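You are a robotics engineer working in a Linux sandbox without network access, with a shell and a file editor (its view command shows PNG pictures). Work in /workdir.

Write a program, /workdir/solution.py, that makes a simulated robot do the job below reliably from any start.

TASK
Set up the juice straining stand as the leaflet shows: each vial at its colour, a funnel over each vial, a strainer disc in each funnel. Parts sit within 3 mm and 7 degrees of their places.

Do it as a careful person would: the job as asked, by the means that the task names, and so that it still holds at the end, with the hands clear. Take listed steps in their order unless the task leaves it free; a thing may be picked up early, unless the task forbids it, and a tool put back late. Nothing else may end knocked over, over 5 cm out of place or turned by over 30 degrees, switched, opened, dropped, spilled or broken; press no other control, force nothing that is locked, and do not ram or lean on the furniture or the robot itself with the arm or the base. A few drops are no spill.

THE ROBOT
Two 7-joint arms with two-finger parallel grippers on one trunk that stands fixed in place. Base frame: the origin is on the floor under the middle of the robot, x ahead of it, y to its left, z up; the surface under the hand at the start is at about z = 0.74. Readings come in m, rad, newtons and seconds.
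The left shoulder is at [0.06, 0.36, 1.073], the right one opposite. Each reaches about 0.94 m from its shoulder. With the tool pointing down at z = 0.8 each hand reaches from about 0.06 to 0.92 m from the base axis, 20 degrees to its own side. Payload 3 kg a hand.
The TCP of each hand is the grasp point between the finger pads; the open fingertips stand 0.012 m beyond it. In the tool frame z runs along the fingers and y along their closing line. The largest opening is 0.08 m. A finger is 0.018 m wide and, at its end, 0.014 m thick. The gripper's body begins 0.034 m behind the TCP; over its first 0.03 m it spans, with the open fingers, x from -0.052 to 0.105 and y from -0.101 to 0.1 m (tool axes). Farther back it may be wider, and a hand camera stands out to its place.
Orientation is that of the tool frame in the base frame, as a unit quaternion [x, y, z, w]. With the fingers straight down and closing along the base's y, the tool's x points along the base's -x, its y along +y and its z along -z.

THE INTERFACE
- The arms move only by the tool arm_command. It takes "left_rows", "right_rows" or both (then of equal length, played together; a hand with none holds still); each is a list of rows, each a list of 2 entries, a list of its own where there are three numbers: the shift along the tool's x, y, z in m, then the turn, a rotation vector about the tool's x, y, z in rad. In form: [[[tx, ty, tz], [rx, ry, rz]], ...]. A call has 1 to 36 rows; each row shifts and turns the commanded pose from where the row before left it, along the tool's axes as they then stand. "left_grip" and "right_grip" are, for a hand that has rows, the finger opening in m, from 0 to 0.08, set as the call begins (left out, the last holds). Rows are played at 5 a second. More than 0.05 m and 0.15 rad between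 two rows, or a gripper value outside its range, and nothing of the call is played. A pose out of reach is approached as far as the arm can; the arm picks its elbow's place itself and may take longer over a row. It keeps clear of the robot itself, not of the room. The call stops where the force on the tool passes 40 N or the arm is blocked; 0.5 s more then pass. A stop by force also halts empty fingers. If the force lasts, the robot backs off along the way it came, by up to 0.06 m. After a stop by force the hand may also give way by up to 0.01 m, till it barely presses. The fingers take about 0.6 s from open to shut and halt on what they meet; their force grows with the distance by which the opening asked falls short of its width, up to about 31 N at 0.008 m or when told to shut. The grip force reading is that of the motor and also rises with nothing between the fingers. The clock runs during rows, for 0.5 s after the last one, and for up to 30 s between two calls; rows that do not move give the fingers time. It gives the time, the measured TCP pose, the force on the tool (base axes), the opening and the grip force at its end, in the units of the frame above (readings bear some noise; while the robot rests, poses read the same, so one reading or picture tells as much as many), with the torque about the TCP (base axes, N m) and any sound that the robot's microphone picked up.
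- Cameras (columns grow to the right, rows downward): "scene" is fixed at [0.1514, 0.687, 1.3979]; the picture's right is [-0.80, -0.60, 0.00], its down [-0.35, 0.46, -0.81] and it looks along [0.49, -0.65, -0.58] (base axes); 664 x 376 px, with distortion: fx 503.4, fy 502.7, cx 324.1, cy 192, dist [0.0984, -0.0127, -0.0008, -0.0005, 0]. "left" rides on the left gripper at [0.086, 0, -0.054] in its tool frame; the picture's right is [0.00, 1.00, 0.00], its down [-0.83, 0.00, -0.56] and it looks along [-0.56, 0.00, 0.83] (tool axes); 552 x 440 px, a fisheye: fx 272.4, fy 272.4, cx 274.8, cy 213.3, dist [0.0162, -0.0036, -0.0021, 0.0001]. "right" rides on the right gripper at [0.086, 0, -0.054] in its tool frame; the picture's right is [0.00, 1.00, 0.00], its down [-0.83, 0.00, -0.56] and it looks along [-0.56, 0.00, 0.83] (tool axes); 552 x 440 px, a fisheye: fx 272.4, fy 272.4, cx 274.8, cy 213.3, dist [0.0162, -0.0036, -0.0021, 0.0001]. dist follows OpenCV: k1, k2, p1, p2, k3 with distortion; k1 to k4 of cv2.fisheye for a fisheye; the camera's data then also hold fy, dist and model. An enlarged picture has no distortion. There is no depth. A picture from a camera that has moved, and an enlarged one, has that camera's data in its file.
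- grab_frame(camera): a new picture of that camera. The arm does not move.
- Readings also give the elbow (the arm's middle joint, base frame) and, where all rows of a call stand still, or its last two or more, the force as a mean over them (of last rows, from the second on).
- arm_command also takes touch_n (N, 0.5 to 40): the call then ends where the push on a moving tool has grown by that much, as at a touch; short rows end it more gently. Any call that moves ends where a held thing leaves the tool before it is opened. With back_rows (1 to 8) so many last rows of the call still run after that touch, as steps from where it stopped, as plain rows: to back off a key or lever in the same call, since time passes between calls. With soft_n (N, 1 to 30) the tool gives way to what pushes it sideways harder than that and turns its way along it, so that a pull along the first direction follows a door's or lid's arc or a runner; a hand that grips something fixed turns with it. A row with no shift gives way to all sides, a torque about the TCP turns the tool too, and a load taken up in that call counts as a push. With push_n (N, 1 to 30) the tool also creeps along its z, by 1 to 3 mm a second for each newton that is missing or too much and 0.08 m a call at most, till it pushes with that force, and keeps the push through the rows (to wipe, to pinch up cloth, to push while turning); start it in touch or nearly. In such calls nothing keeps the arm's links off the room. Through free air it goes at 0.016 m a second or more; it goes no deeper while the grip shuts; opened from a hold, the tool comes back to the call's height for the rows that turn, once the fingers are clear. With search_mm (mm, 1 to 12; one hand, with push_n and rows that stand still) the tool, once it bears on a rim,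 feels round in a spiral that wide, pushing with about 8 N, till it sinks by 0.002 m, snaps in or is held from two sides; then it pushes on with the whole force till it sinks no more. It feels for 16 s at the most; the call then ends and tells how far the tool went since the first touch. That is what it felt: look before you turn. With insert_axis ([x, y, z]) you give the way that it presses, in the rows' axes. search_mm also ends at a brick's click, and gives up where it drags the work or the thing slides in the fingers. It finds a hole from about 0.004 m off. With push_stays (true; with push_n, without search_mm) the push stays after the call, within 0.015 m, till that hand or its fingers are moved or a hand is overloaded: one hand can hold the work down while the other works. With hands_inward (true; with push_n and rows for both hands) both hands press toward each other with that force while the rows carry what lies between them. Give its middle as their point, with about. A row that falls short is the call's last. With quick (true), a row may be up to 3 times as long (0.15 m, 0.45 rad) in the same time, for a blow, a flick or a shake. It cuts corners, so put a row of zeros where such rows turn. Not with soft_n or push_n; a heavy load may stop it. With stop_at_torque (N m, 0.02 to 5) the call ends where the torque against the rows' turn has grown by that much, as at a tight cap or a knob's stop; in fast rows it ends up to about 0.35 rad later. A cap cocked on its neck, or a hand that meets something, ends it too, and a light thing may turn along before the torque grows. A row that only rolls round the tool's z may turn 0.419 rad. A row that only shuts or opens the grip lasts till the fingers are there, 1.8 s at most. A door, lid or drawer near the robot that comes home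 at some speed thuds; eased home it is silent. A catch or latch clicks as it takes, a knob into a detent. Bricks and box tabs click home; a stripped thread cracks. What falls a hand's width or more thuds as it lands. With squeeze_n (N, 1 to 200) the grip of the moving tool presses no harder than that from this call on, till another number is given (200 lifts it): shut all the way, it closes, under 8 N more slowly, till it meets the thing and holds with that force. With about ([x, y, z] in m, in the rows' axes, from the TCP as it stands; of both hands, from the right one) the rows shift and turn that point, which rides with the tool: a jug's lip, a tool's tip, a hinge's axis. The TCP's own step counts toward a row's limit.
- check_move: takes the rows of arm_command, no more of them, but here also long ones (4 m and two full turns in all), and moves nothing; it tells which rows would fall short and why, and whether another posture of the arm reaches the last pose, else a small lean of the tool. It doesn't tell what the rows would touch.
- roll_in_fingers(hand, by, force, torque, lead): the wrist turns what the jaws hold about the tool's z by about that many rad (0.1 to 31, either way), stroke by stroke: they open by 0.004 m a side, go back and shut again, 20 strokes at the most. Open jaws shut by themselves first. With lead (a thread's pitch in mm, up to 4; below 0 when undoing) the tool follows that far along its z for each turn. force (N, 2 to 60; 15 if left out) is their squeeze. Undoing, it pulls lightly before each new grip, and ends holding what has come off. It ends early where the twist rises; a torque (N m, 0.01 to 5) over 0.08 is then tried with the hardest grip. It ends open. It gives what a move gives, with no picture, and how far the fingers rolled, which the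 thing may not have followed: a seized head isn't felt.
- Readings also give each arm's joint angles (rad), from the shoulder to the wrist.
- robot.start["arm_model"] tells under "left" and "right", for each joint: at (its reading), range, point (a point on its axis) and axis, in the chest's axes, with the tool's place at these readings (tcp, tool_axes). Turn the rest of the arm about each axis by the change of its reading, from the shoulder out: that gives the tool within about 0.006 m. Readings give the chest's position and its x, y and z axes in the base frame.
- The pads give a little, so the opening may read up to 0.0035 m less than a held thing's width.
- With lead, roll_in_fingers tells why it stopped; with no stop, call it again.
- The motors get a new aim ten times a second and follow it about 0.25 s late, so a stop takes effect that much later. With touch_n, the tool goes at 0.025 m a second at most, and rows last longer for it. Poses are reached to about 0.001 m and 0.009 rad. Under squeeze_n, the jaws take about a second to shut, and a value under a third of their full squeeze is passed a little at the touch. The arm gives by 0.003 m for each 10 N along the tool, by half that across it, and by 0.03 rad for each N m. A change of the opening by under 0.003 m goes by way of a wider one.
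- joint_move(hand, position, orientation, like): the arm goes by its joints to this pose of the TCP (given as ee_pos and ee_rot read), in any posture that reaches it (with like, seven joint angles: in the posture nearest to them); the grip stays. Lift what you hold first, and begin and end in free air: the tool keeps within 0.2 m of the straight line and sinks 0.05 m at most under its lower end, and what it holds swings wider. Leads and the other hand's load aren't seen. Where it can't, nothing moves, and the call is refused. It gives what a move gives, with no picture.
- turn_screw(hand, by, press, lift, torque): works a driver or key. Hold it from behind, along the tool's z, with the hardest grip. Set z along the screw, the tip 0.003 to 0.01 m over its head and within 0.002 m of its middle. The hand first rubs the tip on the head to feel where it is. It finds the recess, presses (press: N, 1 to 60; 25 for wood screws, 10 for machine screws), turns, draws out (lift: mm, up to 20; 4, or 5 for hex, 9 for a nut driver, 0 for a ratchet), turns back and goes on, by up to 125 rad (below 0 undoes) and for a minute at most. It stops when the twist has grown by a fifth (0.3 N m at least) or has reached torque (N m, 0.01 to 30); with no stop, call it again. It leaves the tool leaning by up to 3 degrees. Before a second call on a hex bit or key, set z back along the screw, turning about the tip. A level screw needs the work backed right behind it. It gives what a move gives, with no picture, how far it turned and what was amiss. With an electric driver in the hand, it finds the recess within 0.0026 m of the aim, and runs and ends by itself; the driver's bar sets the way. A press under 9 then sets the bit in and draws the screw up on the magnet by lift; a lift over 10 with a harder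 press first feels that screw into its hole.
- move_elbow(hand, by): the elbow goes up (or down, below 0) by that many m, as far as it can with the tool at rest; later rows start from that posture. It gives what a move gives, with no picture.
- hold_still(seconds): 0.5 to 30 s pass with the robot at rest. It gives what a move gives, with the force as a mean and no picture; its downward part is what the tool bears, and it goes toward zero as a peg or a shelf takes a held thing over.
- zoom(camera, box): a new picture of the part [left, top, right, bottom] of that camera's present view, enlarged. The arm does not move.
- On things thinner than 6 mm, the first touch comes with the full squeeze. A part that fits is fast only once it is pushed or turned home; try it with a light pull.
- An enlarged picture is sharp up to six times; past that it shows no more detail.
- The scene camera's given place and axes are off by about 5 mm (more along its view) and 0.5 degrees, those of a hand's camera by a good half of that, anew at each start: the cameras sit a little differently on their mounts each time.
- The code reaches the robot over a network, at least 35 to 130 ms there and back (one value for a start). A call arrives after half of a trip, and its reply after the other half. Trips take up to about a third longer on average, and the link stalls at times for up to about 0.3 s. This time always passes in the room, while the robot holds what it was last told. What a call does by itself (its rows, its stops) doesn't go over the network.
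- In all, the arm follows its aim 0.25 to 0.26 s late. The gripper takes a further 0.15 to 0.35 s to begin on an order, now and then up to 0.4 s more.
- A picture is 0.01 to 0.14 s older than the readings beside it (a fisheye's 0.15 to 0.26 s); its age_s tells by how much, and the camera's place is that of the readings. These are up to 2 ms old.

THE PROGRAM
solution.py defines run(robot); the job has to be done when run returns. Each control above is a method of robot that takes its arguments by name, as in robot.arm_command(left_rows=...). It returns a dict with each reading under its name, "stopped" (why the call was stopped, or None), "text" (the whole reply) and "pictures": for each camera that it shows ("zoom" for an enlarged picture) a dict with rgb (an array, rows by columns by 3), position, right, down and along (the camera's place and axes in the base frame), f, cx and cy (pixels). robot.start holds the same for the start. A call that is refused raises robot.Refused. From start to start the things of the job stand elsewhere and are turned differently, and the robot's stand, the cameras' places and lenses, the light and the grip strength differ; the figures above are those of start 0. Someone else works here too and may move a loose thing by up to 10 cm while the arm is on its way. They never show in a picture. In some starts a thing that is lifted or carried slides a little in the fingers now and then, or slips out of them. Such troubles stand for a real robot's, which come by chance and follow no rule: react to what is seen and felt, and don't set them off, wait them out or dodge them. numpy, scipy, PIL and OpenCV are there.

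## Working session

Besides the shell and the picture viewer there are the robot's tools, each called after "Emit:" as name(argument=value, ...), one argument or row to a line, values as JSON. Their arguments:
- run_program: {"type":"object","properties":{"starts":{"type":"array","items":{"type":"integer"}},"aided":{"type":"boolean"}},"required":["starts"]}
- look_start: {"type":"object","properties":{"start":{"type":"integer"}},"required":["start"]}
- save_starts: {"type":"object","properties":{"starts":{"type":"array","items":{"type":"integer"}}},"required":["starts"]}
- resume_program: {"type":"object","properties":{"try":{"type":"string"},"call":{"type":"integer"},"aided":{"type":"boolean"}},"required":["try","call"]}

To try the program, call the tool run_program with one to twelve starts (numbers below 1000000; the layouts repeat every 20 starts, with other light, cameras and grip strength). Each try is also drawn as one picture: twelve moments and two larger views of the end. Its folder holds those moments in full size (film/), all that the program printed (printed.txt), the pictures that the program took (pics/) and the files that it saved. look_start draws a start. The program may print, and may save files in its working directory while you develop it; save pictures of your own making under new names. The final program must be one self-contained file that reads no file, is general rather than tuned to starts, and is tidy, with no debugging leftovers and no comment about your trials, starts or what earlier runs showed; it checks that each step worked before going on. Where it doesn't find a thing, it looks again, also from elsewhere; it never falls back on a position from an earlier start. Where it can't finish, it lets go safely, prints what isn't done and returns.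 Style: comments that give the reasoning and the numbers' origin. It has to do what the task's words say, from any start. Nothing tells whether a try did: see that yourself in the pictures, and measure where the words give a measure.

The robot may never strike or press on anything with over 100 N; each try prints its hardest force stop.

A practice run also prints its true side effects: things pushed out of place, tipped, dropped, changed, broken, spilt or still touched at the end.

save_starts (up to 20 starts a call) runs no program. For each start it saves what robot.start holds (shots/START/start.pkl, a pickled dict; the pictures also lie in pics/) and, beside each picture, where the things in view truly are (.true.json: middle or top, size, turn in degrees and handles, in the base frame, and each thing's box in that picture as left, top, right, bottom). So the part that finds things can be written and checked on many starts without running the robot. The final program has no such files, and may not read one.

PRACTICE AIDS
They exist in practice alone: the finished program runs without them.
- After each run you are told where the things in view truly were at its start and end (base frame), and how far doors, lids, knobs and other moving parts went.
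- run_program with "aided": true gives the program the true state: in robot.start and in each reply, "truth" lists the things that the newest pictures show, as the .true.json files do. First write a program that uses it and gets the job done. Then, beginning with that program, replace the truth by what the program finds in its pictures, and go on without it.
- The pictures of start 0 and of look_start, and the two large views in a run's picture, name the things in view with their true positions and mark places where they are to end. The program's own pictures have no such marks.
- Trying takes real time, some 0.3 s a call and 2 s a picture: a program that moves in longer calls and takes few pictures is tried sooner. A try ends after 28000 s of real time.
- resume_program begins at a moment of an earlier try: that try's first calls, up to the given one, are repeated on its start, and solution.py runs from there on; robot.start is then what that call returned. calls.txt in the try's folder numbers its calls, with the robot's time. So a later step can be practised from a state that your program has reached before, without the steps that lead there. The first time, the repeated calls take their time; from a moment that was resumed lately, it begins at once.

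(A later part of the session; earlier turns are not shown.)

Emit:
run_program(
  starts=[25,24,27],
)

```text
start 25: the program ran to its end; ended at 549 s after 256 calls; force stops 0; side effects: none; picture: runs/011_start25/film.png
truly, at the start (base frame, m): pillar middle [0.46, 0.305, 0.786], turned -96.0 degrees; pillar middle [0.39, 0.342, 0.786], turned -96.0 degrees; bridge bar middle [0.422, 0.084, 0.746], turned 77.0 degrees; red vial middle [0.67, 0.412, 0.771], turned 157.0 degrees; filter funnel middle [0.56, -0.214, 0.778], turned -90.0 degrees; strainer disc middle [0.456, -0.134, 0.762], turned -56.0 degrees; yellow vial middle [0.639, 0.25, 0.771], turned 61.0 degrees; filter funnel middle [0.56, -0.27, 0.778], turned -90.0 degrees; strainer disc middle [0.481, -0.228, 0.762], turned 138.0 degrees; green vial middle [0.499, 0.359, 0.771], turned 73.0 degrees; filter funnel middle [0.613, -0.384, 0.768], turned 42.0 degrees; strainer disc middle [0.501, -0.301, 0.762], turned -67.0 degrees; blue vial middle [0.575, 0.279, 0.771], turned -59.0 degrees; filter funnel middle [0.709, -0.16, 0.768], turned -78.0 degrees; strainer disc middle [0.399, -0.202, 0.762], turned 136.0 degrees; purple vial middle [0.706, 0.245, 0.771], turned 35.0 degrees
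truly, at the end (base frame, m): pillar middle [0.559, -0.107, 0.794], turned -97.0 degrees; pillar middle [0.7, 0.295, 0.751], turned 12.0 degrees; bridge bar middle [0.422, 0.084, 0.746], turned 77.0 degrees; red vial middle [0.558, 0.161, 0.779], turned 156.0 degrees; filter funnel middle [0.56, -0.214, 0.778], turned -90.0 degrees; strainer disc middle [0.456, -0.134, 0.762], turned -56.0 degrees; yellow vial middle [0.559, 0.105, 0.779], turned 62.0 degrees; filter funnel middle [0.56, -0.27, 0.778], turned -90.0 degrees; strainer disc middle [0.481, -0.228, 0.762], turned 138.0 degrees; green vial middle [0.56, 0.05, 0.779], turned 102.0 degrees; filter funnel middle [0.613, -0.384, 0.768], turned 42.0 degrees; strainer disc middle [0.501, -0.301, 0.762], turned -67.0 degrees; blue vial middle [0.558, -0.006, 0.779], turned -59.0 degrees; filter funnel middle [0.709, -0.16, 0.768], turned -78.0 degrees; strainer disc middle [0.399, -0.202, 0.762], turned 136.0 degrees; purple vial middle [0.559, -0.062, 0.779], turned 95.0 degrees
.0844 0.752 ] lean 0 sc 0.77 
       disc [ 0.4808 -0.2271  0.7625] lean 0 sc 0.82 
       disc [ 0.5007 -0.3009  0.7625] lean 0 sc 0.82 
       disc [ 0.4554 -0.1337  0.7625] lean 0 sc 0.76 
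       disc [ 0.4091 -0.279   0.7625] lean 0 sc 0.74 
       disc [ 0.3988 -0.2006  0.7625] lean 0 sc 0.73 
       funnel [ 0.5594 -0.2697  0.778 ] lean 0 sc 0.85 
       funnel [ 0.5609 -0.2161  0.778 ] lean 0 sc 0.85 
       funnel [ 0.6124 -0.3837  0.768 ] lean 0 sc 0.83 
       funnel [ 0.7084 -0.1603  0.768 ] lean 0 sc 0.72 
       funnel [ 0.747  -0.2313  0.768 ] lean 0 sc 0.69 
       vial [0.5578 0.1613 0.779 ] lean 0 sc 0.74 placed
       vial [ 0.558  -0.0058  0.779 ] lean 0 sc 0.67 placed
       vial [0.5588 0.1052 0.779 ] lean 0 sc 0.76 placed
       vial [ 0.5574 -0.0622  0.779 ] lean 0 sc 0.78 placed
       vial [0.5594 0.0491 0.779 ] lean 0 sc 0.68 placed
       pillar [ 0.5584 -0.108   0.794 ] lean 0 sc 0.71 placed
       pillar [0.8874 0.5408 0.7506] lean 84 sc 0.53 
Trying again: there is no way to get a pillar to its place.
 527.3 trouble there is no way to get a pillar to its place
 548.5 refit base [0.559 0.05  0.761] (0.0 0.0 -0.0) sc 0.80 sh 0.69 [62, 64, 63]  d 0.30
 548.5 refit bar [0.422 0.084 0.752] (0.0 -0.1 0.0) sc 0.85 sh 1.00 [62, 63]  d 0.28
 548.5 stock views [62, 63, 64] base [0.5586 0.0497 0.761 ] lack [] rack True leaflet True
       bar [0.4215 0.0843 0.752 ] lean 0 sc 0.77 
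       disc [ 0.4808 -0.2271  0.7625] lean 0 sc 0.82 
       disc [ 0.5007 -0.3009  0.7625] lean 0 sc 0.82 
       disc [ 0.4554 -0.1337  0.7625] lean 0 sc 0.76 
       disc [ 0.4091 -0.279   0.7625] lean 0 sc 0.74 
       disc [ 0.3988 -0.2006  0.7625] lean 0 sc 0.73 
       funnel [ 0.5594 -0.2697  0.778 ] lean 0 sc 0.85 
       funnel [ 0.5609 -0.2161  0.778 ] lean 0 sc 0.85 
       funnel [ 0.6124 -0.3837  0.768 ] lean 0 sc 0.83 
       funnel [ 0.7084 -0.1603  0.768 ] lean 0 sc 0.72 
       funnel [ 0.747  -0.2313  0.768 ] lean 0 sc 0.69 
       vial [0.5578 0.1613 0.779 ] lean 0 sc 0.74 placed
       vial [ 0.558  -0.0058  0.779 ] lean 0 sc 0.67 placed
       vial [0.5589 0.1053 0.779 ] lean 0 sc 0.76 placed
       vial [ 0.5574 -0.0621  0.779 ] lean 0 sc 0.78 placed
       vial [0.5595 0.0491 0.779 ] lean 0 sc 0.68 placed
       pillar [ 0.5585 -0.1079  0.794 ] lean 0 sc 0.71 placed
       pillar [0.8874 0.5408 0.7506] lean 84 sc 0.53 
Trying again: there is no way to get a pillar to its place.
 548.5 trouble there is no way to get a pillar to its place

start 24: the program ran to its end; ended at 730 s after 344 calls; force stops 0; side effects: none; picture: runs/011_start24/film.png
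truly, at the start (base frame, m): pillar middle [0.496, 0.279, 0.786], turned -63.0 degrees; pillar middle [0.542, 0.282, 0.786], turned -67.0 degrees; bridge bar middle [0.472, 0.071, 0.746], turned -93.0 degrees; red vial middle [0.54, 0.351, 0.771], turned 169.0 degrees; filter funnel middle [0.61, -0.214, 0.778], turned -90.0 degrees; strainer disc middle [0.505, -0.159, 0.762], turned -137.0 degrees; yellow vial middle [0.748, 0.205, 0.771], turned 70.0 degrees; filter funnel middle [0.61, -0.27, 0.778], turned -90.0 degrees; strainer disc middle [0.538, -0.287, 0.762], turned 62.0 degrees; green vial middle [0.673, 0.445, 0.771], turned -166.0 degrees; filter funnel middle [0.608, -0.378, 0.768], turned 132.0 degrees; strainer disc middle [0.482, -0.374, 0.762], turned -41.0 degrees; blue vial middle [0.611, 0.299, 0.771], turned -93.0 degrees; filter funnel middle [0.67, -0.242, 0.778], turned -90.0 degrees; strainer disc middle [0.504, -0.228, 0.762], turned -82.0 degrees; purple vial middle [0.71, 0.316, 0.771], turned 78.0 degrees
truly, at the end (base frame, m): pillar middle [0.609, 0.208, 0.794], turned -61.0 degrees; pillar middle [0.609, -0.108, 0.794], turned -98.0 degrees; bridge bar middle [0.609, 0.049, 0.83], turned -90.0 degrees; red vial middle [0.609, 0.162, 0.779], turned 170.0 degrees; filter funnel middle [0.609, 0.104, 0.836], turned -89.0 degrees; strainer disc middle [0.609, 0.16, 0.862], turned -137.0 degrees; yellow vial middle [0.609, 0.106, 0.779], turned 73.0 degrees; filter funnel middle [0.608, 0.048, 0.836], turned -94.0 degrees; strainer disc middle [0.607, 0.047, 0.862], turned 61.0 degrees; green vial middle [0.609, 0.049, 0.779], turned -167.0 degrees; filter funnel middle [0.607, -0.064, 0.836], turned 133.0 degrees; strainer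 disc middle [0.607, -0.064, 0.862], turned -41.0 degrees; blue vial middle [0.608, -0.006, 0.779], turned -108.0 degrees; filter funnel middle [0.609, 0.16, 0.836], turned -89.0 degrees; strainer disc middle [0.609, 0.104, 0.862], turned -82.0 degrees; purple vial middle [0.609, -0.062, 0.779], turned 78.0 degrees
(1.4 0.1 0.8) [-0.2 -2.1 -0. ] w 0.0117
 646.2 refit funnel [0.608 0.048 0.836] (0.0 0.4 -0.0) sc 0.72 sh 0.56 [65] placed d 0.16
 651.5 above (0.1 -0.4 0.4) 7 mrad F [-0.6, 0.4, -0.4] w 0.0117 
 656.5 felt (0.0 0.3 -0.2) 7 mrad F [-0.4, -0.2, 0.3] w 0.0117 stopped in row 22 (right hand): the forc
 659.4 refit funnel [0.608 0.048 0.836] (-0.1 0.1 0.0) sc 0.88 sh 0.78 [66] placed d 0.17
 659.4 refit disc [0.608 0.048 0.862] (-0.9 -1.7 0.0) sc 0.59 sh 0.32 [66]  d 0.15
 659.4 placed disc (-0.8 -1.8 -0.0) view 66 base [0.6092 0.0505 0.7611]
 659.4 plan disc [ 0.479 -0.304  0.762] lean 0 right cost 1.0 gap 12 75/-0>75/-0 to [ 0.609 -0.009  0.84 ] draw (0.0 0.0 0.0) q [ 0.38  0.6   0.33  1.61 -0.24  1.   -0.52]
 667.8 refit disc [ 0.479 -0.304  0.762] (0.5 -0.3 -0.0) sc 0.74 sh 1.00 [67]  d 0.15
 667.8 refit disc [ 0.482 -0.373  0.762] (0.4 -0.3 -0.0) sc 0.83 sh 1.00 [67]  d 0.13
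 671.5 at pick (-0.3 0.5 0.2) 7 mrad F [0.4, -0.1, 0.1] w 0.0248 
 678.1 held disc view 68 sc 0.75 of 12 slip (1.3 0.0 -1.3) [-0.2 -0.1 -0. ] w 0.0119
 678.1 refit funnel [ 0.609 -0.009  0.836] (-0.7 1.4 0.0) sc 0.80 sh 0.54 [68] placed d 0.16
 683.8 above (0.1 0.2 0.1) 3 mrad F [0.4, 0.2, 0.4] w 0.0119 
 688.3 felt (1.1 0.2 1.6) 3 mrad F [-0.4, -0.1, 0.2] w 0.0119 stopped in row 20 (right hand): the forc
 691.2 refit funnel [ 0.608 -0.008  0.836] (-0.0 0.1 0.0) sc 0.89 sh 0.73 [69] placed d 0.17
 691.2 refit disc [ 0.608 -0.008  0.862] (0.5 0.3 -0.0) sc 0.48 sh 0.31 [69]  d 0.14
 691.2 placed disc (0.5 0.2 -0.0) view 69 base [0.6092 0.0505 0.7611]
 691.2 plan disc [ 0.483 -0.373  0.762] lean 0 right cost 1.0 gap 12 75/-0>75/-0 to [ 0.608 -0.063  0.84 ] draw (0.0 0.0 0.0) q [ 0.28  0.49  0.33  1.8  -0.21  0.88 -0.6 ]
 698.7 refit disc [ 0.483 -0.373  0.762] (-0.1 0.6 -0.0) sc 0.77 sh 1.00 [70]  d 0.15
 702.4 at pick (-0.1 -1.0 -0.2) 5 mrad F [1.2, 0.7, 0.6] w 0.0252 
 709.2 held disc view 71 sc 0.75 of 12 slip (1.3 -0.1 0.6) [-0.1 -2.1  0.1] w 0.012
 709.2 refit funnel [ 0.608 -0.063  0.836] (0.3 -0.1 -0.0) sc 0.76 sh 0.76 [71] placed d 0.16
 714.5 above (-0.8 0.1 0.5) 5 mrad F [0.4, -0.2, -0.3] w 0.012 
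 719.5 felt (-0.3 1.1 0.1) 5 mrad F [-0.7, -1.3, 1.3] w 0.012 stopped in row 22 (right hand): the forc
 722.7 refit funnel [ 0.609 -0.063  0.836] (-0.8 -0.1 -0.0) sc 0.90 sh 0.92 [72] placed d 0.17
 722.7 refit disc [ 0.609 -0.063  0.862] (-1.1 -0.8 -0.0) sc 0.57 sh 0.32 [72]  d 0.15
 722.7 placed disc (-0.3 -0.7 0.0) view 72 base [0.6092 0.0505 0.7611]
The stand is set up.
 729.8 end

start 27: the program ran to its end; ended at 837 s after 384 calls; force stops 0; side effects: none; picture: runs/011_start27/film.png
truly, at the start (base frame, m): pillar middle [0.537, 0.395, 0.786], turned -111.0 degrees; pillar middle [0.47, 0.351, 0.786], turned -70.0 degrees; bridge bar middle [0.501, 0.107, 0.746], turned -88.0 degrees; red vial middle [0.722, 0.506, 0.771], turned 168.0 degrees; filter funnel middle [0.61, -0.164, 0.778], turned -90.0 degrees; strainer disc middle [0.521, -0.143, 0.762], turned -93.0 degrees; yellow vial middle [0.672, 0.327, 0.771], turned -82.0 degrees; filter funnel middle [0.61, -0.22, 0.778], turned -90.0 degrees; strainer disc middle [0.537, -0.252, 0.762], turned -109.0 degrees; green vial middle [0.506, 0.447, 0.771], turned 81.0 degrees; filter funnel middle [0.61, -0.276, 0.778], turned -90.0 degrees; strainer disc middle [0.497, -0.393, 0.762], turned -144.0 degrees; blue vial middle [0.586, 0.371, 0.771], turned 128.0 degrees; filter funnel middle [0.67, -0.192, 0.778], turned -90.0 degrees; strainer disc middle [0.451, -0.226, 0.762], turned 125.0 degrees; purple vial middle [0.668, 0.468, 0.771], turned -46.0 degrees
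truly, at the end (base frame, m): pillar middle [0.609, 0.258, 0.794], turned -111.0 degrees; pillar middle [0.609, -0.058, 0.794], turned -70.0 degrees; bridge bar middle [0.609, 0.099, 0.83], turned -90.0 degrees; red vial middle [0.609, 0.212, 0.779], turned 168.0 degrees; filter funnel middle [0.609, 0.211, 0.836], turned -87.0 degrees; strainer disc middle [0.608, 0.211, 0.862], turned -93.0 degrees; yellow vial middle [0.61, 0.156, 0.779], turned -83.0 degrees; filter funnel middle [0.608, 0.042, 0.836], turned -91.0 degrees; strainer disc middle [0.607, 0.042, 0.862], turned -109.0 degrees; green vial middle [0.609, 0.101, 0.779], turned 81.0 degrees; filter funnel middle [0.608, 0.154, 0.836], turned -87.0 degrees; strainer disc middle [0.608, 0.098, 0.862], turned -139.0 degrees; blue vial middle [0.609, 0.045, 0.779], turned 128.0 degrees; filter funnel middle [0.608, 0.098, 0.836], turned -89.0 degrees; strainer disc middle [0.609, 0.154, 0.862], turned 124.0 degrees; purple vial middle [0.608, -0.011, 0.779], turned -47.0 degrees
19 
 758.1 felt (-0.7 -1.6 23.0) 2 mrad F [0.0, 0.2, -0.7] w 0.0116 stopped in row 6 (right hand): the force
 763.2 searched (1.6 0.0 0.3) 7 mrad F [-0.8, 0.0, 0.2] w 0.0116 stopped in row 5 (right hand): it sank and bears again, or is held from two sides; the commanded pose is now the measured one
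 766.3 refit funnel [0.609 0.099 0.836] (-1.2 -0.1 0.0) sc 0.83 sh 0.92 [70] placed d 0.17
 766.3 refit disc [0.609 0.099 0.862] (-2.3 0.0 -0.0) sc 0.76 sh 0.31 [70]  d 0.15
 766.3 placed disc (-1.0 0.1 -0.0) view 70 base [0.6082 0.0993 0.761 ]
 766.3 plan disc [ 0.537 -0.251  0.762] lean 0 right cost 1.0 gap 12 -0/0>-1/-0 to [0.609 0.043 0.84 ] draw (0.0 0.0 0.0) q [ 0.41  0.71  0.37  1.44 -0.25  1.06  0.84]
 774.5 refit disc [ 0.537 -0.251  0.762] (-0.1 -0.8 -0.0) sc 0.78 sh 1.00 [71]  d 0.15
 774.5 refit disc [ 0.529 -0.325  0.762] (-0.1 -0.9 -0.0) sc 0.77 sh 1.00 [71]  d 0.17
 778.2 at pick (-0.1 0.1 -0.3) 8 mrad F [0.2, -0.3, 1.0] w 0.0248 
 784.8 held disc view 72 sc 0.74 of 12 slip (-0.5 0.2 0.6) [ 0.1 -1.4  0. ] w 0.0115
 784.8 refit funnel [0.609 0.043 0.836] (0.3 0.2 -0.0) sc 0.86 sh 0.75 [72] placed d 0.16
 790.4 above (0.3 0.2 -0.2) 4 mrad F [-0.1, -0.3, 0.1] w 0.0115 
 795.1 felt (-0.5 -0.7 -0.1) 4 mrad F [-0.1, -0.6, 1.1] w 0.0115 stopped in row 21 (right hand): the forc
 798.3 refit funnel [0.609 0.043 0.836] (-1.5 -0.3 0.0) sc 0.85 sh 0.92 [73] placed d 0.17
 798.3 refit disc [0.609 0.043 0.862] (-2.7 -0.1 -0.0) sc 0.68 sh 0.31 [73]  d 0.15
 798.3 placed disc (-1.2 0.2 -0.0) view 73 base [0.6082 0.0993 0.761 ]
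 798.3 plan disc [ 0.529 -0.326  0.762] lean 0 right cost 1.0 gap 12 -0/0>-0/-0 to [ 0.608 -0.013  0.84 ] draw (0.0 0.0 0.0) q [ 0.32  0.59  0.36  1.64 -0.22  0.97  0.76]
 805.4 refit disc [ 0.529 -0.326  0.762] (0.2 0.6 -0.0) sc 0.76 sh 1.00 [74]  d 0.16
 809.0 at pick (0.7 0.5 -0.6) 5 mrad F [0.3, -0.4, 0.5] w 0.0248 
 815.9 held disc view 75 sc 0.76 of 12 slip (-0.4 0.3 0.1) [-0.5 -1.5  0. ] w 0.0119
 815.9 refit funnel [ 0.608 -0.013  0.836] (-0.1 -0.2 0.0) sc 0.81 sh 0.55 [75] placed d 0.17
 821.5 above (-0.6 -0.7 0.4) 4 mrad F [-1.0, 0.0, -0.3] w 0.0119 
 826.5 felt (1.5 -0.0 0.1) 4 mrad F [0.0, 0.3, 0.1] w 0.0119 stopped in row 22 (right hand): the forc
 829.6 refit funnel [ 0.608 -0.013  0.836] (-0.1 -0.3 0.0) sc 0.80 sh 0.81 [76] placed d 0.17
 829.6 refit disc [ 0.608 -0.013  0.862] (-0.9 -0.6 -0.0) sc 0.73 sh 0.31 [76]  d 0.15
 829.6 placed disc (-0.9 -0.4 -0.0) view 76 base [0.6082 0.0993 0.761 ]
The stand is set up.
 837.1 end
```

```bash
cd /workdir; ls; ls runs; wc -l src/*; cat build.sh
```

```text
build.sh
devlib.py
g1.py
g2.py
g3.py
geo.py
montage.py
pics
runs
shots
solution.py
src
start0
t1.py
t10.py
t2.py
t3.py
t4.py
t5.py
t6.py
t7.py
t8.py
t9.py
truth.py
view
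x5.pkl
002_start1
003_start0
004_start0
005_start4
006_start4
007_start4
008_start20
008_start21
008_start23
009_start20
009_start21
010_start22
010_start23
010_start24
010_start25
010_start26
010_start27
010_start28
010_start29
010_start30
010_start31
010_start32
010_start33
011_start24
011_start25
011_start27
  295 src/a_shapes.py
  353 src/b_vision.py
  160 src/c_motion.py
  222 src/d_bench.py
    1 src/dev_off.py
   47 src/dev_on.py
   27 src/dev_survey.py
  230 src/e_plan.py
   54 src/explib.py
  389 src/f_job.py
 1778 total
#!/bin/bash
cd /workdir; cat src/[a-f]_*.py "$@" > solution.py
```

```bash
cd /workdir; cat src/a_shapes.py
```

```text
"""Sets up the juice straining stand in the leaflet's order: vials, pillars, bar, funnels, discs.

The hand cameras find every thing by fitting its known outline to the edges in their pictures.
Each part is then looked at from close by, picked up, measured again in the fingers, lowered
into its seat by touch and checked there. Lengths are in m, angles in rad unless said otherwise.
"""
from copy import copy
from itertools import product

import cv2
import numpy as np
from scipy.spatial.transform import Rotation

UP = np.array([0.0, 0.0, 1.0])
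DOWNWARD = np.diag([-1.0, 1.0, -1.0])  # the tool with its fingers straight down
TABLE = 0.74


def turn(vector):
    return Rotation.from_rotvec(vector).as_matrix()


def turn_between(a, b):
    """The rotation vector of the shortest turn that takes direction a to direction b."""
    cross = np.cross(a, b)
    sine = np.linalg.norm(cross)
    if sine < 1e-9:
        return np.zeros(3) if a @ b > 0 else np.pi * unit(np.cross(a, [0.6, 0.8, 0.0]))
    return cross / sine * np.arctan2(sine, a @ b)


def unit(v):
    return v / np.maximum(np.linalg.norm(v, axis=-1, keepdims=True), 1e-12)


def pose(rotation=np.eye(3), position=(0, 0, 0)):
    matrix = np.eye(4)
    matrix[:3, :3], matrix[:3, 3] = rotation, position
    return matrix


def shifted(matrix, offset):
    return pose(matrix[:3, :3], matrix[:3, 3] + offset)


def apply(matrix, points):
    return points @ matrix[:3, :3].T + matrix[:3, 3]


def into(matrix, points):
    return (points - matrix[:3, 3]) @ matrix[:3, :3]


def distance(a, b):
    return np.linalg.norm(a[:3, 3] - b[:3, 3])


def angle_between(a, b):
    return Rotation.from_matrix(a[:3, :3].T @ b[:3, :3]).magnitude()


def tool_turn(yaw, tilt):
    """Tool orientation, from degrees. A positive tilt lifts the camera's side of the hand."""
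    return turn(np.radians(yaw) * UP) @ DOWNWARD @ turn([0, np.radians(tilt), 0])


# ---------------------------------------------------------------------------------------------
# Shapes. An outline is an array of rows [point, tangent].

def circle(centre, radius, step):
    count = max(8, round(2 * np.pi * radius / step))
    angle = (np.arange(count) + 0.5) * 2 * np.pi / count
    cos, sin, zero = np.cos(angle), np.sin(angle), np.zeros(count)
    return np.hstack([np.c_[cos, sin, zero] * radius + centre, np.c_[-sin, cos, zero]])


def line(a, b, step):
    a, b = np.array(a, float), np.array(b, float)
    count = max(1, round(np.linalg.norm(b - a) / step))
    share = (np.arange(count)[:, None] + 0.5) / count
    return np.hstack([a + share * (b - a), np.tile(unit(b - a), (count, 1))])


def rectangle(low, high, z, step):
    corners = [(low[0], low[1], z), (high[0], low[1], z), (high[0], high[1], z),
               (low[0], high[1], z)]
    return np.vstack([line(corners[i - 1], corners[i], step) for i in range(4)])


class Solid:
    """A union of boxes (low corner, high corner) and of cylinders (radius, from, to) about z."""

    def __init__(self, boxes=(), cylinders=()):
        self.boxes = [(np.array(low, float), np.array(high, float)) for low, high in boxes]
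        self.cylinders = list(cylinders)
        boxes = [*boxes, *(((-r, -r, low), (r, r, high)) for r, low, high in cylinders)]
        self.corners = np.array([corner for box in boxes for corner in product(*zip(*box))])
        self.ball = (self.corners.min(0) + self.corners.max(0)) / 2  # a sphere round it all
        self.ball_radius = np.linalg.norm(self.corners - self.ball, axis=1).max()

    def distance(self, points):
        """Signed distance of points in the solid's own frame."""
        best = np.full(points.shape[:-1], np.inf)
        x, y, z = points[..., 0], points[..., 1], points[..., 2]
        gaps = [[np.maximum(low[i] - v, v - high[i]) for i, v in enumerate((x, y, z))]
                for low, high in self.boxes]
        gaps += [[np.hypot(x, y) - radius, np.maximum(bottom - z, z - top)]
                 for radius, bottom, top in self.cylinders]
        for gap in gaps:
            outside = np.sqrt(sum(np.maximum(g, 0) ** 2 for g in gap))
            best = np.minimum(best, outside + np.minimum(np.maximum.reduce(gap), 0))
        return best

    def hides(self, points, eye, grow):
        """Which points the solid, grown by so much, hides from the eye (all in its own frame)."""
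        hidden = np.zeros(len(points), bool)
        aside = np.linalg.norm(np.cross(unit(eye - points), self.ball - eye), axis=1)
        near = aside < self.ball_radius + 2 * abs(grow)
        if near.any():
            hidden[near] = self.blocks(points[near], eye - points[near], grow)
        return hidden

    def blocks(self, points, ray, grow):
        ray = np.where(np.abs(ray) < 1e-9, 1e-9, ray)
        hidden = np.zeros(len(points), bool)
        for low, high in self.boxes:
            a, b = (low - grow - points) / ray, (high + grow - points) / ray
            enter, leave = np.minimum(a, b).max(1), np.maximum(a, b).min(1)
            hidden |= np.maximum(enter, 0) < np.minimum(leave, 1)
        if self.cylinders:
            square = (ray[:, :2] ** 2).sum(1)
            nearest = -(points[:, :2] * ray[:, :2]).sum(1) / square
            miss = ((points[:, :2] + nearest[:, None] * ray[:, :2]) ** 2).sum(1)
        for radius, bottom, top in self.cylinders:
            half = np.sqrt(np.maximum((radius + grow) ** 2 - miss, 0) / square)
            a = (bottom - grow - points[:, 2]) / ray[:, 2]
            b = (top + grow - points[:, 2]) / ray[:, 2]
            enter = np.maximum(np.minimum(a, b), nearest - half)
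            leave = np.minimum(np.maximum(a, b), nearest + half)
            hidden |= np.maximum(enter, 0) < np.minimum(leave, 1)
        return hidden

    def surface(self, step):
        """Points all over the surface, no further apart than step."""
        def span(a, b):
            return np.linspace(a, b, int(np.ceil((b - a) / step)) + 1)

        points = []
        for low, high in self.boxes:
            grid = np.stack(np.meshgrid(*map(span, low, high)), -1).reshape(-1, 3)
            points.append(grid[(np.isclose(grid, low) | np.isclose(grid, high)).any(1)])
        for radius, bottom, top in self.cylinders:
            points += [circle(z * UP, radius, step)[:, :3] for z in span(bottom, top)]
        return np.vstack(points)


class Round(Solid):
    """A turned part. Its frame stands at its foot, with z along its axis.

    grips: heights for the middle of the pads, best first. leans: degrees from upright in which
    it may be found lying. bore: inner radius of an open top.
    """

    def __init__(self, name, cylinders, grips, leans, bore=0.0):
        super().__init__(cylinders=cylinders)
        self.name, self.leans, self.height = name, leans, cylinders[-1][2]
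        self.grips = [(height * UP, 2 * radius) for height in grips
                      for radius, bottom, top in cylinders if bottom < height <= top]
        self.middle = self.height / 2 * UP
        self.cloud = self.surface(0.005)
        self.rings = [circle(z * UP, r, 0.0025) for r, low, high in cylinders for z in (low, high)]
        if bore:
            self.rings.append(circle(self.height * UP, bore, 0.004))

    def outline(self, eye):
        rows = list(self.rings)
        reach, bearing = np.hypot(eye[0], eye[1]), np.arctan2(eye[1], eye[0])
        for radius, bottom, top in self.cylinders:
            if reach > 1.5 * radius:  # the flanks are where the lines of sight graze
                for side in (-1, 1):
                    angle = bearing + side * np.arccos(radius / reach)
                    x, y = radius * np.cos(angle), radius * np.sin(angle)
                    rows.append(line((x, y, bottom), (x, y, top), 0.0025))
        rows = np.vstack(rows)
        return rows[~self.hides(rows[:, :3], eye, -0.0003)]


class Plate(Solid):
    """A flat thing. Its frame lies in its top face, with y along its length."""

    def __init__(self, name, low, high, thickness, marks, depth=None):
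        super().__init__(boxes=[((*low, -(depth or thickness)), (*high, 0))])
        self.name, self.thickness = name, thickness
        # Held across its width near the middle, with the fingertips just above its underside.
        self.grips = [(np.array([0, y, 0.0105 - thickness]), high[0] - low[0])
                      for y in (0, 0.015, -0.015)]
        self.middle = np.zeros(3)
        self.cloud = self.surface(0.008)
        self.face = np.vstack([rectangle(low, high, 0, 0.008)] + marks)
        self.rows = np.vstack([self.face, rectangle(low, high, -thickness, 0.016)])

    def outline(self, eye):
        return self.rows[~self.hides(self.rows[:, :3], eye, -0.0003)]


# All sizes were measured in enlarged pictures of the things, to about 0.2 mm.
VIAL = Round('vial', [(0.014, 0, 0.062)], (0.050, 0.056, 0.060), (90,), bore=0.012)
PILLAR = Round('pillar', [(0.011, 0, 0.076), (0.0044, 0.076, 0.092)], (0.065, 0.071), (90,))
FUNNEL = Round('funnel', [(0.0038, 0, 0.012), (0.0098, 0.0173, 0.028), (0.021, 0.028, 0.056)],
               (0.045, 0.050), (30, 45, 58, 74, 90, 180), bore=0.0185)
DISC = Round('disc', [(0.017, 0, 0.003), (0.0034, 0.003, 0.029), (0.0064, 0.031, 0.045)],
             (0.039, 0.042), (104,))

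VIAL_HOLES = 0.056 * np.arange(2, -3, -1)  # along the base and the bar, from the robot's left
PILLAR_HOLES = (0.158, -0.158)
HOLE_DEPTH = 0.013  # of all holes in the base
SHOULDER = 0.076  # the height on a pillar at which the bar rests
CUP = 0.028  # the height on a funnel at which it rests on the bar
CUP_FLOOR = 0.0315  # the height in a funnel at which a disc rests
LABEL_X = -0.0305  # the coloured labels are 17 x 36 mm and lie in front of their holes

BASE = Plate('base', (-0.044, -0.18), (0.036, 0.18), 0.021,
             [circle((0, y, 0), 0.0146, 0.004) for y in VIAL_HOLES]
             + [circle((0, y, 0), 0.0114, 0.004) for y in PILLAR_HOLES]
             + [rectangle((LABEL_X - 0.0085, y - 0.018), (LABEL_X + 0.0085, y + 0.018), 0, 0.008)
                for y in VIAL_HOLES])
BAR = Plate('bar', (-0.022, -0.174), (0.022, 0.174), 0.012,
            [circle((0, y, 0), 0.0107, 0.003) for y in VIAL_HOLES]
            + [circle((0, y, 0), 0.0048, 0.003) for y in PILLAR_HOLES])
RACK_HOLES = [(0, -0.056, 0), (0, 0, 0), (0, 0.056, 0), (0.06, -0.028, 0), (0.06, 0.028, 0)]
RACK_TOP = 0.038
RACK = Plate('rack', (-0.029, -0.086), (0.089, 0.086), 0.008,
             [circle(hole, 0.0115, 0.005) for hole in RACK_HOLES], depth=RACK_TOP)
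# The leaflet is an A3 board with a printed grid. Its x runs up the board from the lower edge.
LEAFLET = Plate('leaflet', (0, -0.213), (0.305, 0.213), 0.004,
                [line((0.01, y, 0), (0.276, y, 0), 0.016) for y in (-0.102, 0, 0.102)]
                + [line((0.143, -0.2, 0), (0.143, 0.2, 0), 0.016)])
LEAFLET_LEAN = turn([0, -np.radians(60), 0])


def hand_solid(opening, whole=True):
    """The gripper in the tool frame: the data sheet's extents, filled in from side views.

    If not whole, it is only what the hand's own camera can have in its picture.
    """
    boxes = [((-0.025, -0.102, -0.100), (0.025, 0.102, -0.034))]  # body
    if whole:
        boxes += [((-0.054, -0.018, -0.080), (-0.025, 0.018, -0.038)),  # box on the body
                  ((0.070, -0.020, -0.083), (0.108, 0.020, -0.038)),  # camera
                  ((0.025, -0.009, -0.098), (0.075, 0.009, -0.060)),  # camera stalk
                  ((-0.060, -0.110, -0.160), (0.060, 0.110, -0.100))]  # flange, handle and cable
    for inner, outer, top, tip, half in ((0, 0.0145, -0.0065, 0.012, 0.009),  # pad
                                         (0.009, 0.021, -0.015, -0.0065, 0.010),
                                         (0.012, 0.027, -0.034, -0.015, 0.0105)):
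        near, far = opening / 2 + inner, opening / 2 + outer
        boxes += [((-half, near, top), (half, far, tip)), ((-half, -far, top), (half, -near, tip))]
    return Solid(boxes)


PAD_MIDDLE = 0.003  # beyond the TCP


class Thing:
    """A shape at a pose. A vial also has a hue, and a part in its place a thing that bears it."""

    def __init__(self, shape, at):
        self.shape, self.at = shape, at
        self.hue = self.bearer = None
        self.vetted = False  # whether it is known to stay within reach as the stand grows

    @property
    def axis(self):
        return self.at[:3, 2]

    @property
    def middle(self):
        return apply(self.at, self.shape.middle)

    @property
    def cloud(self):
        return apply(self.at, self.shape.cloud)

    @property
    def lean(self):
        return np.arccos(np.clip(self.axis[2], -1, 1))

    def distance(self, points):
        return self.shape.distance(into(self.at, points))

    def hides(self, points, eye, grow):
        return self.shape.hides(into(self.at, points), into(self.at, eye), grow)

    def outline(self, eye):
        rows = self.shape.outline(into(self.at, eye))
        return apply(self.at, rows[:, :3]), rows[:, 3:] @ self.at[:3, :3].T
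```

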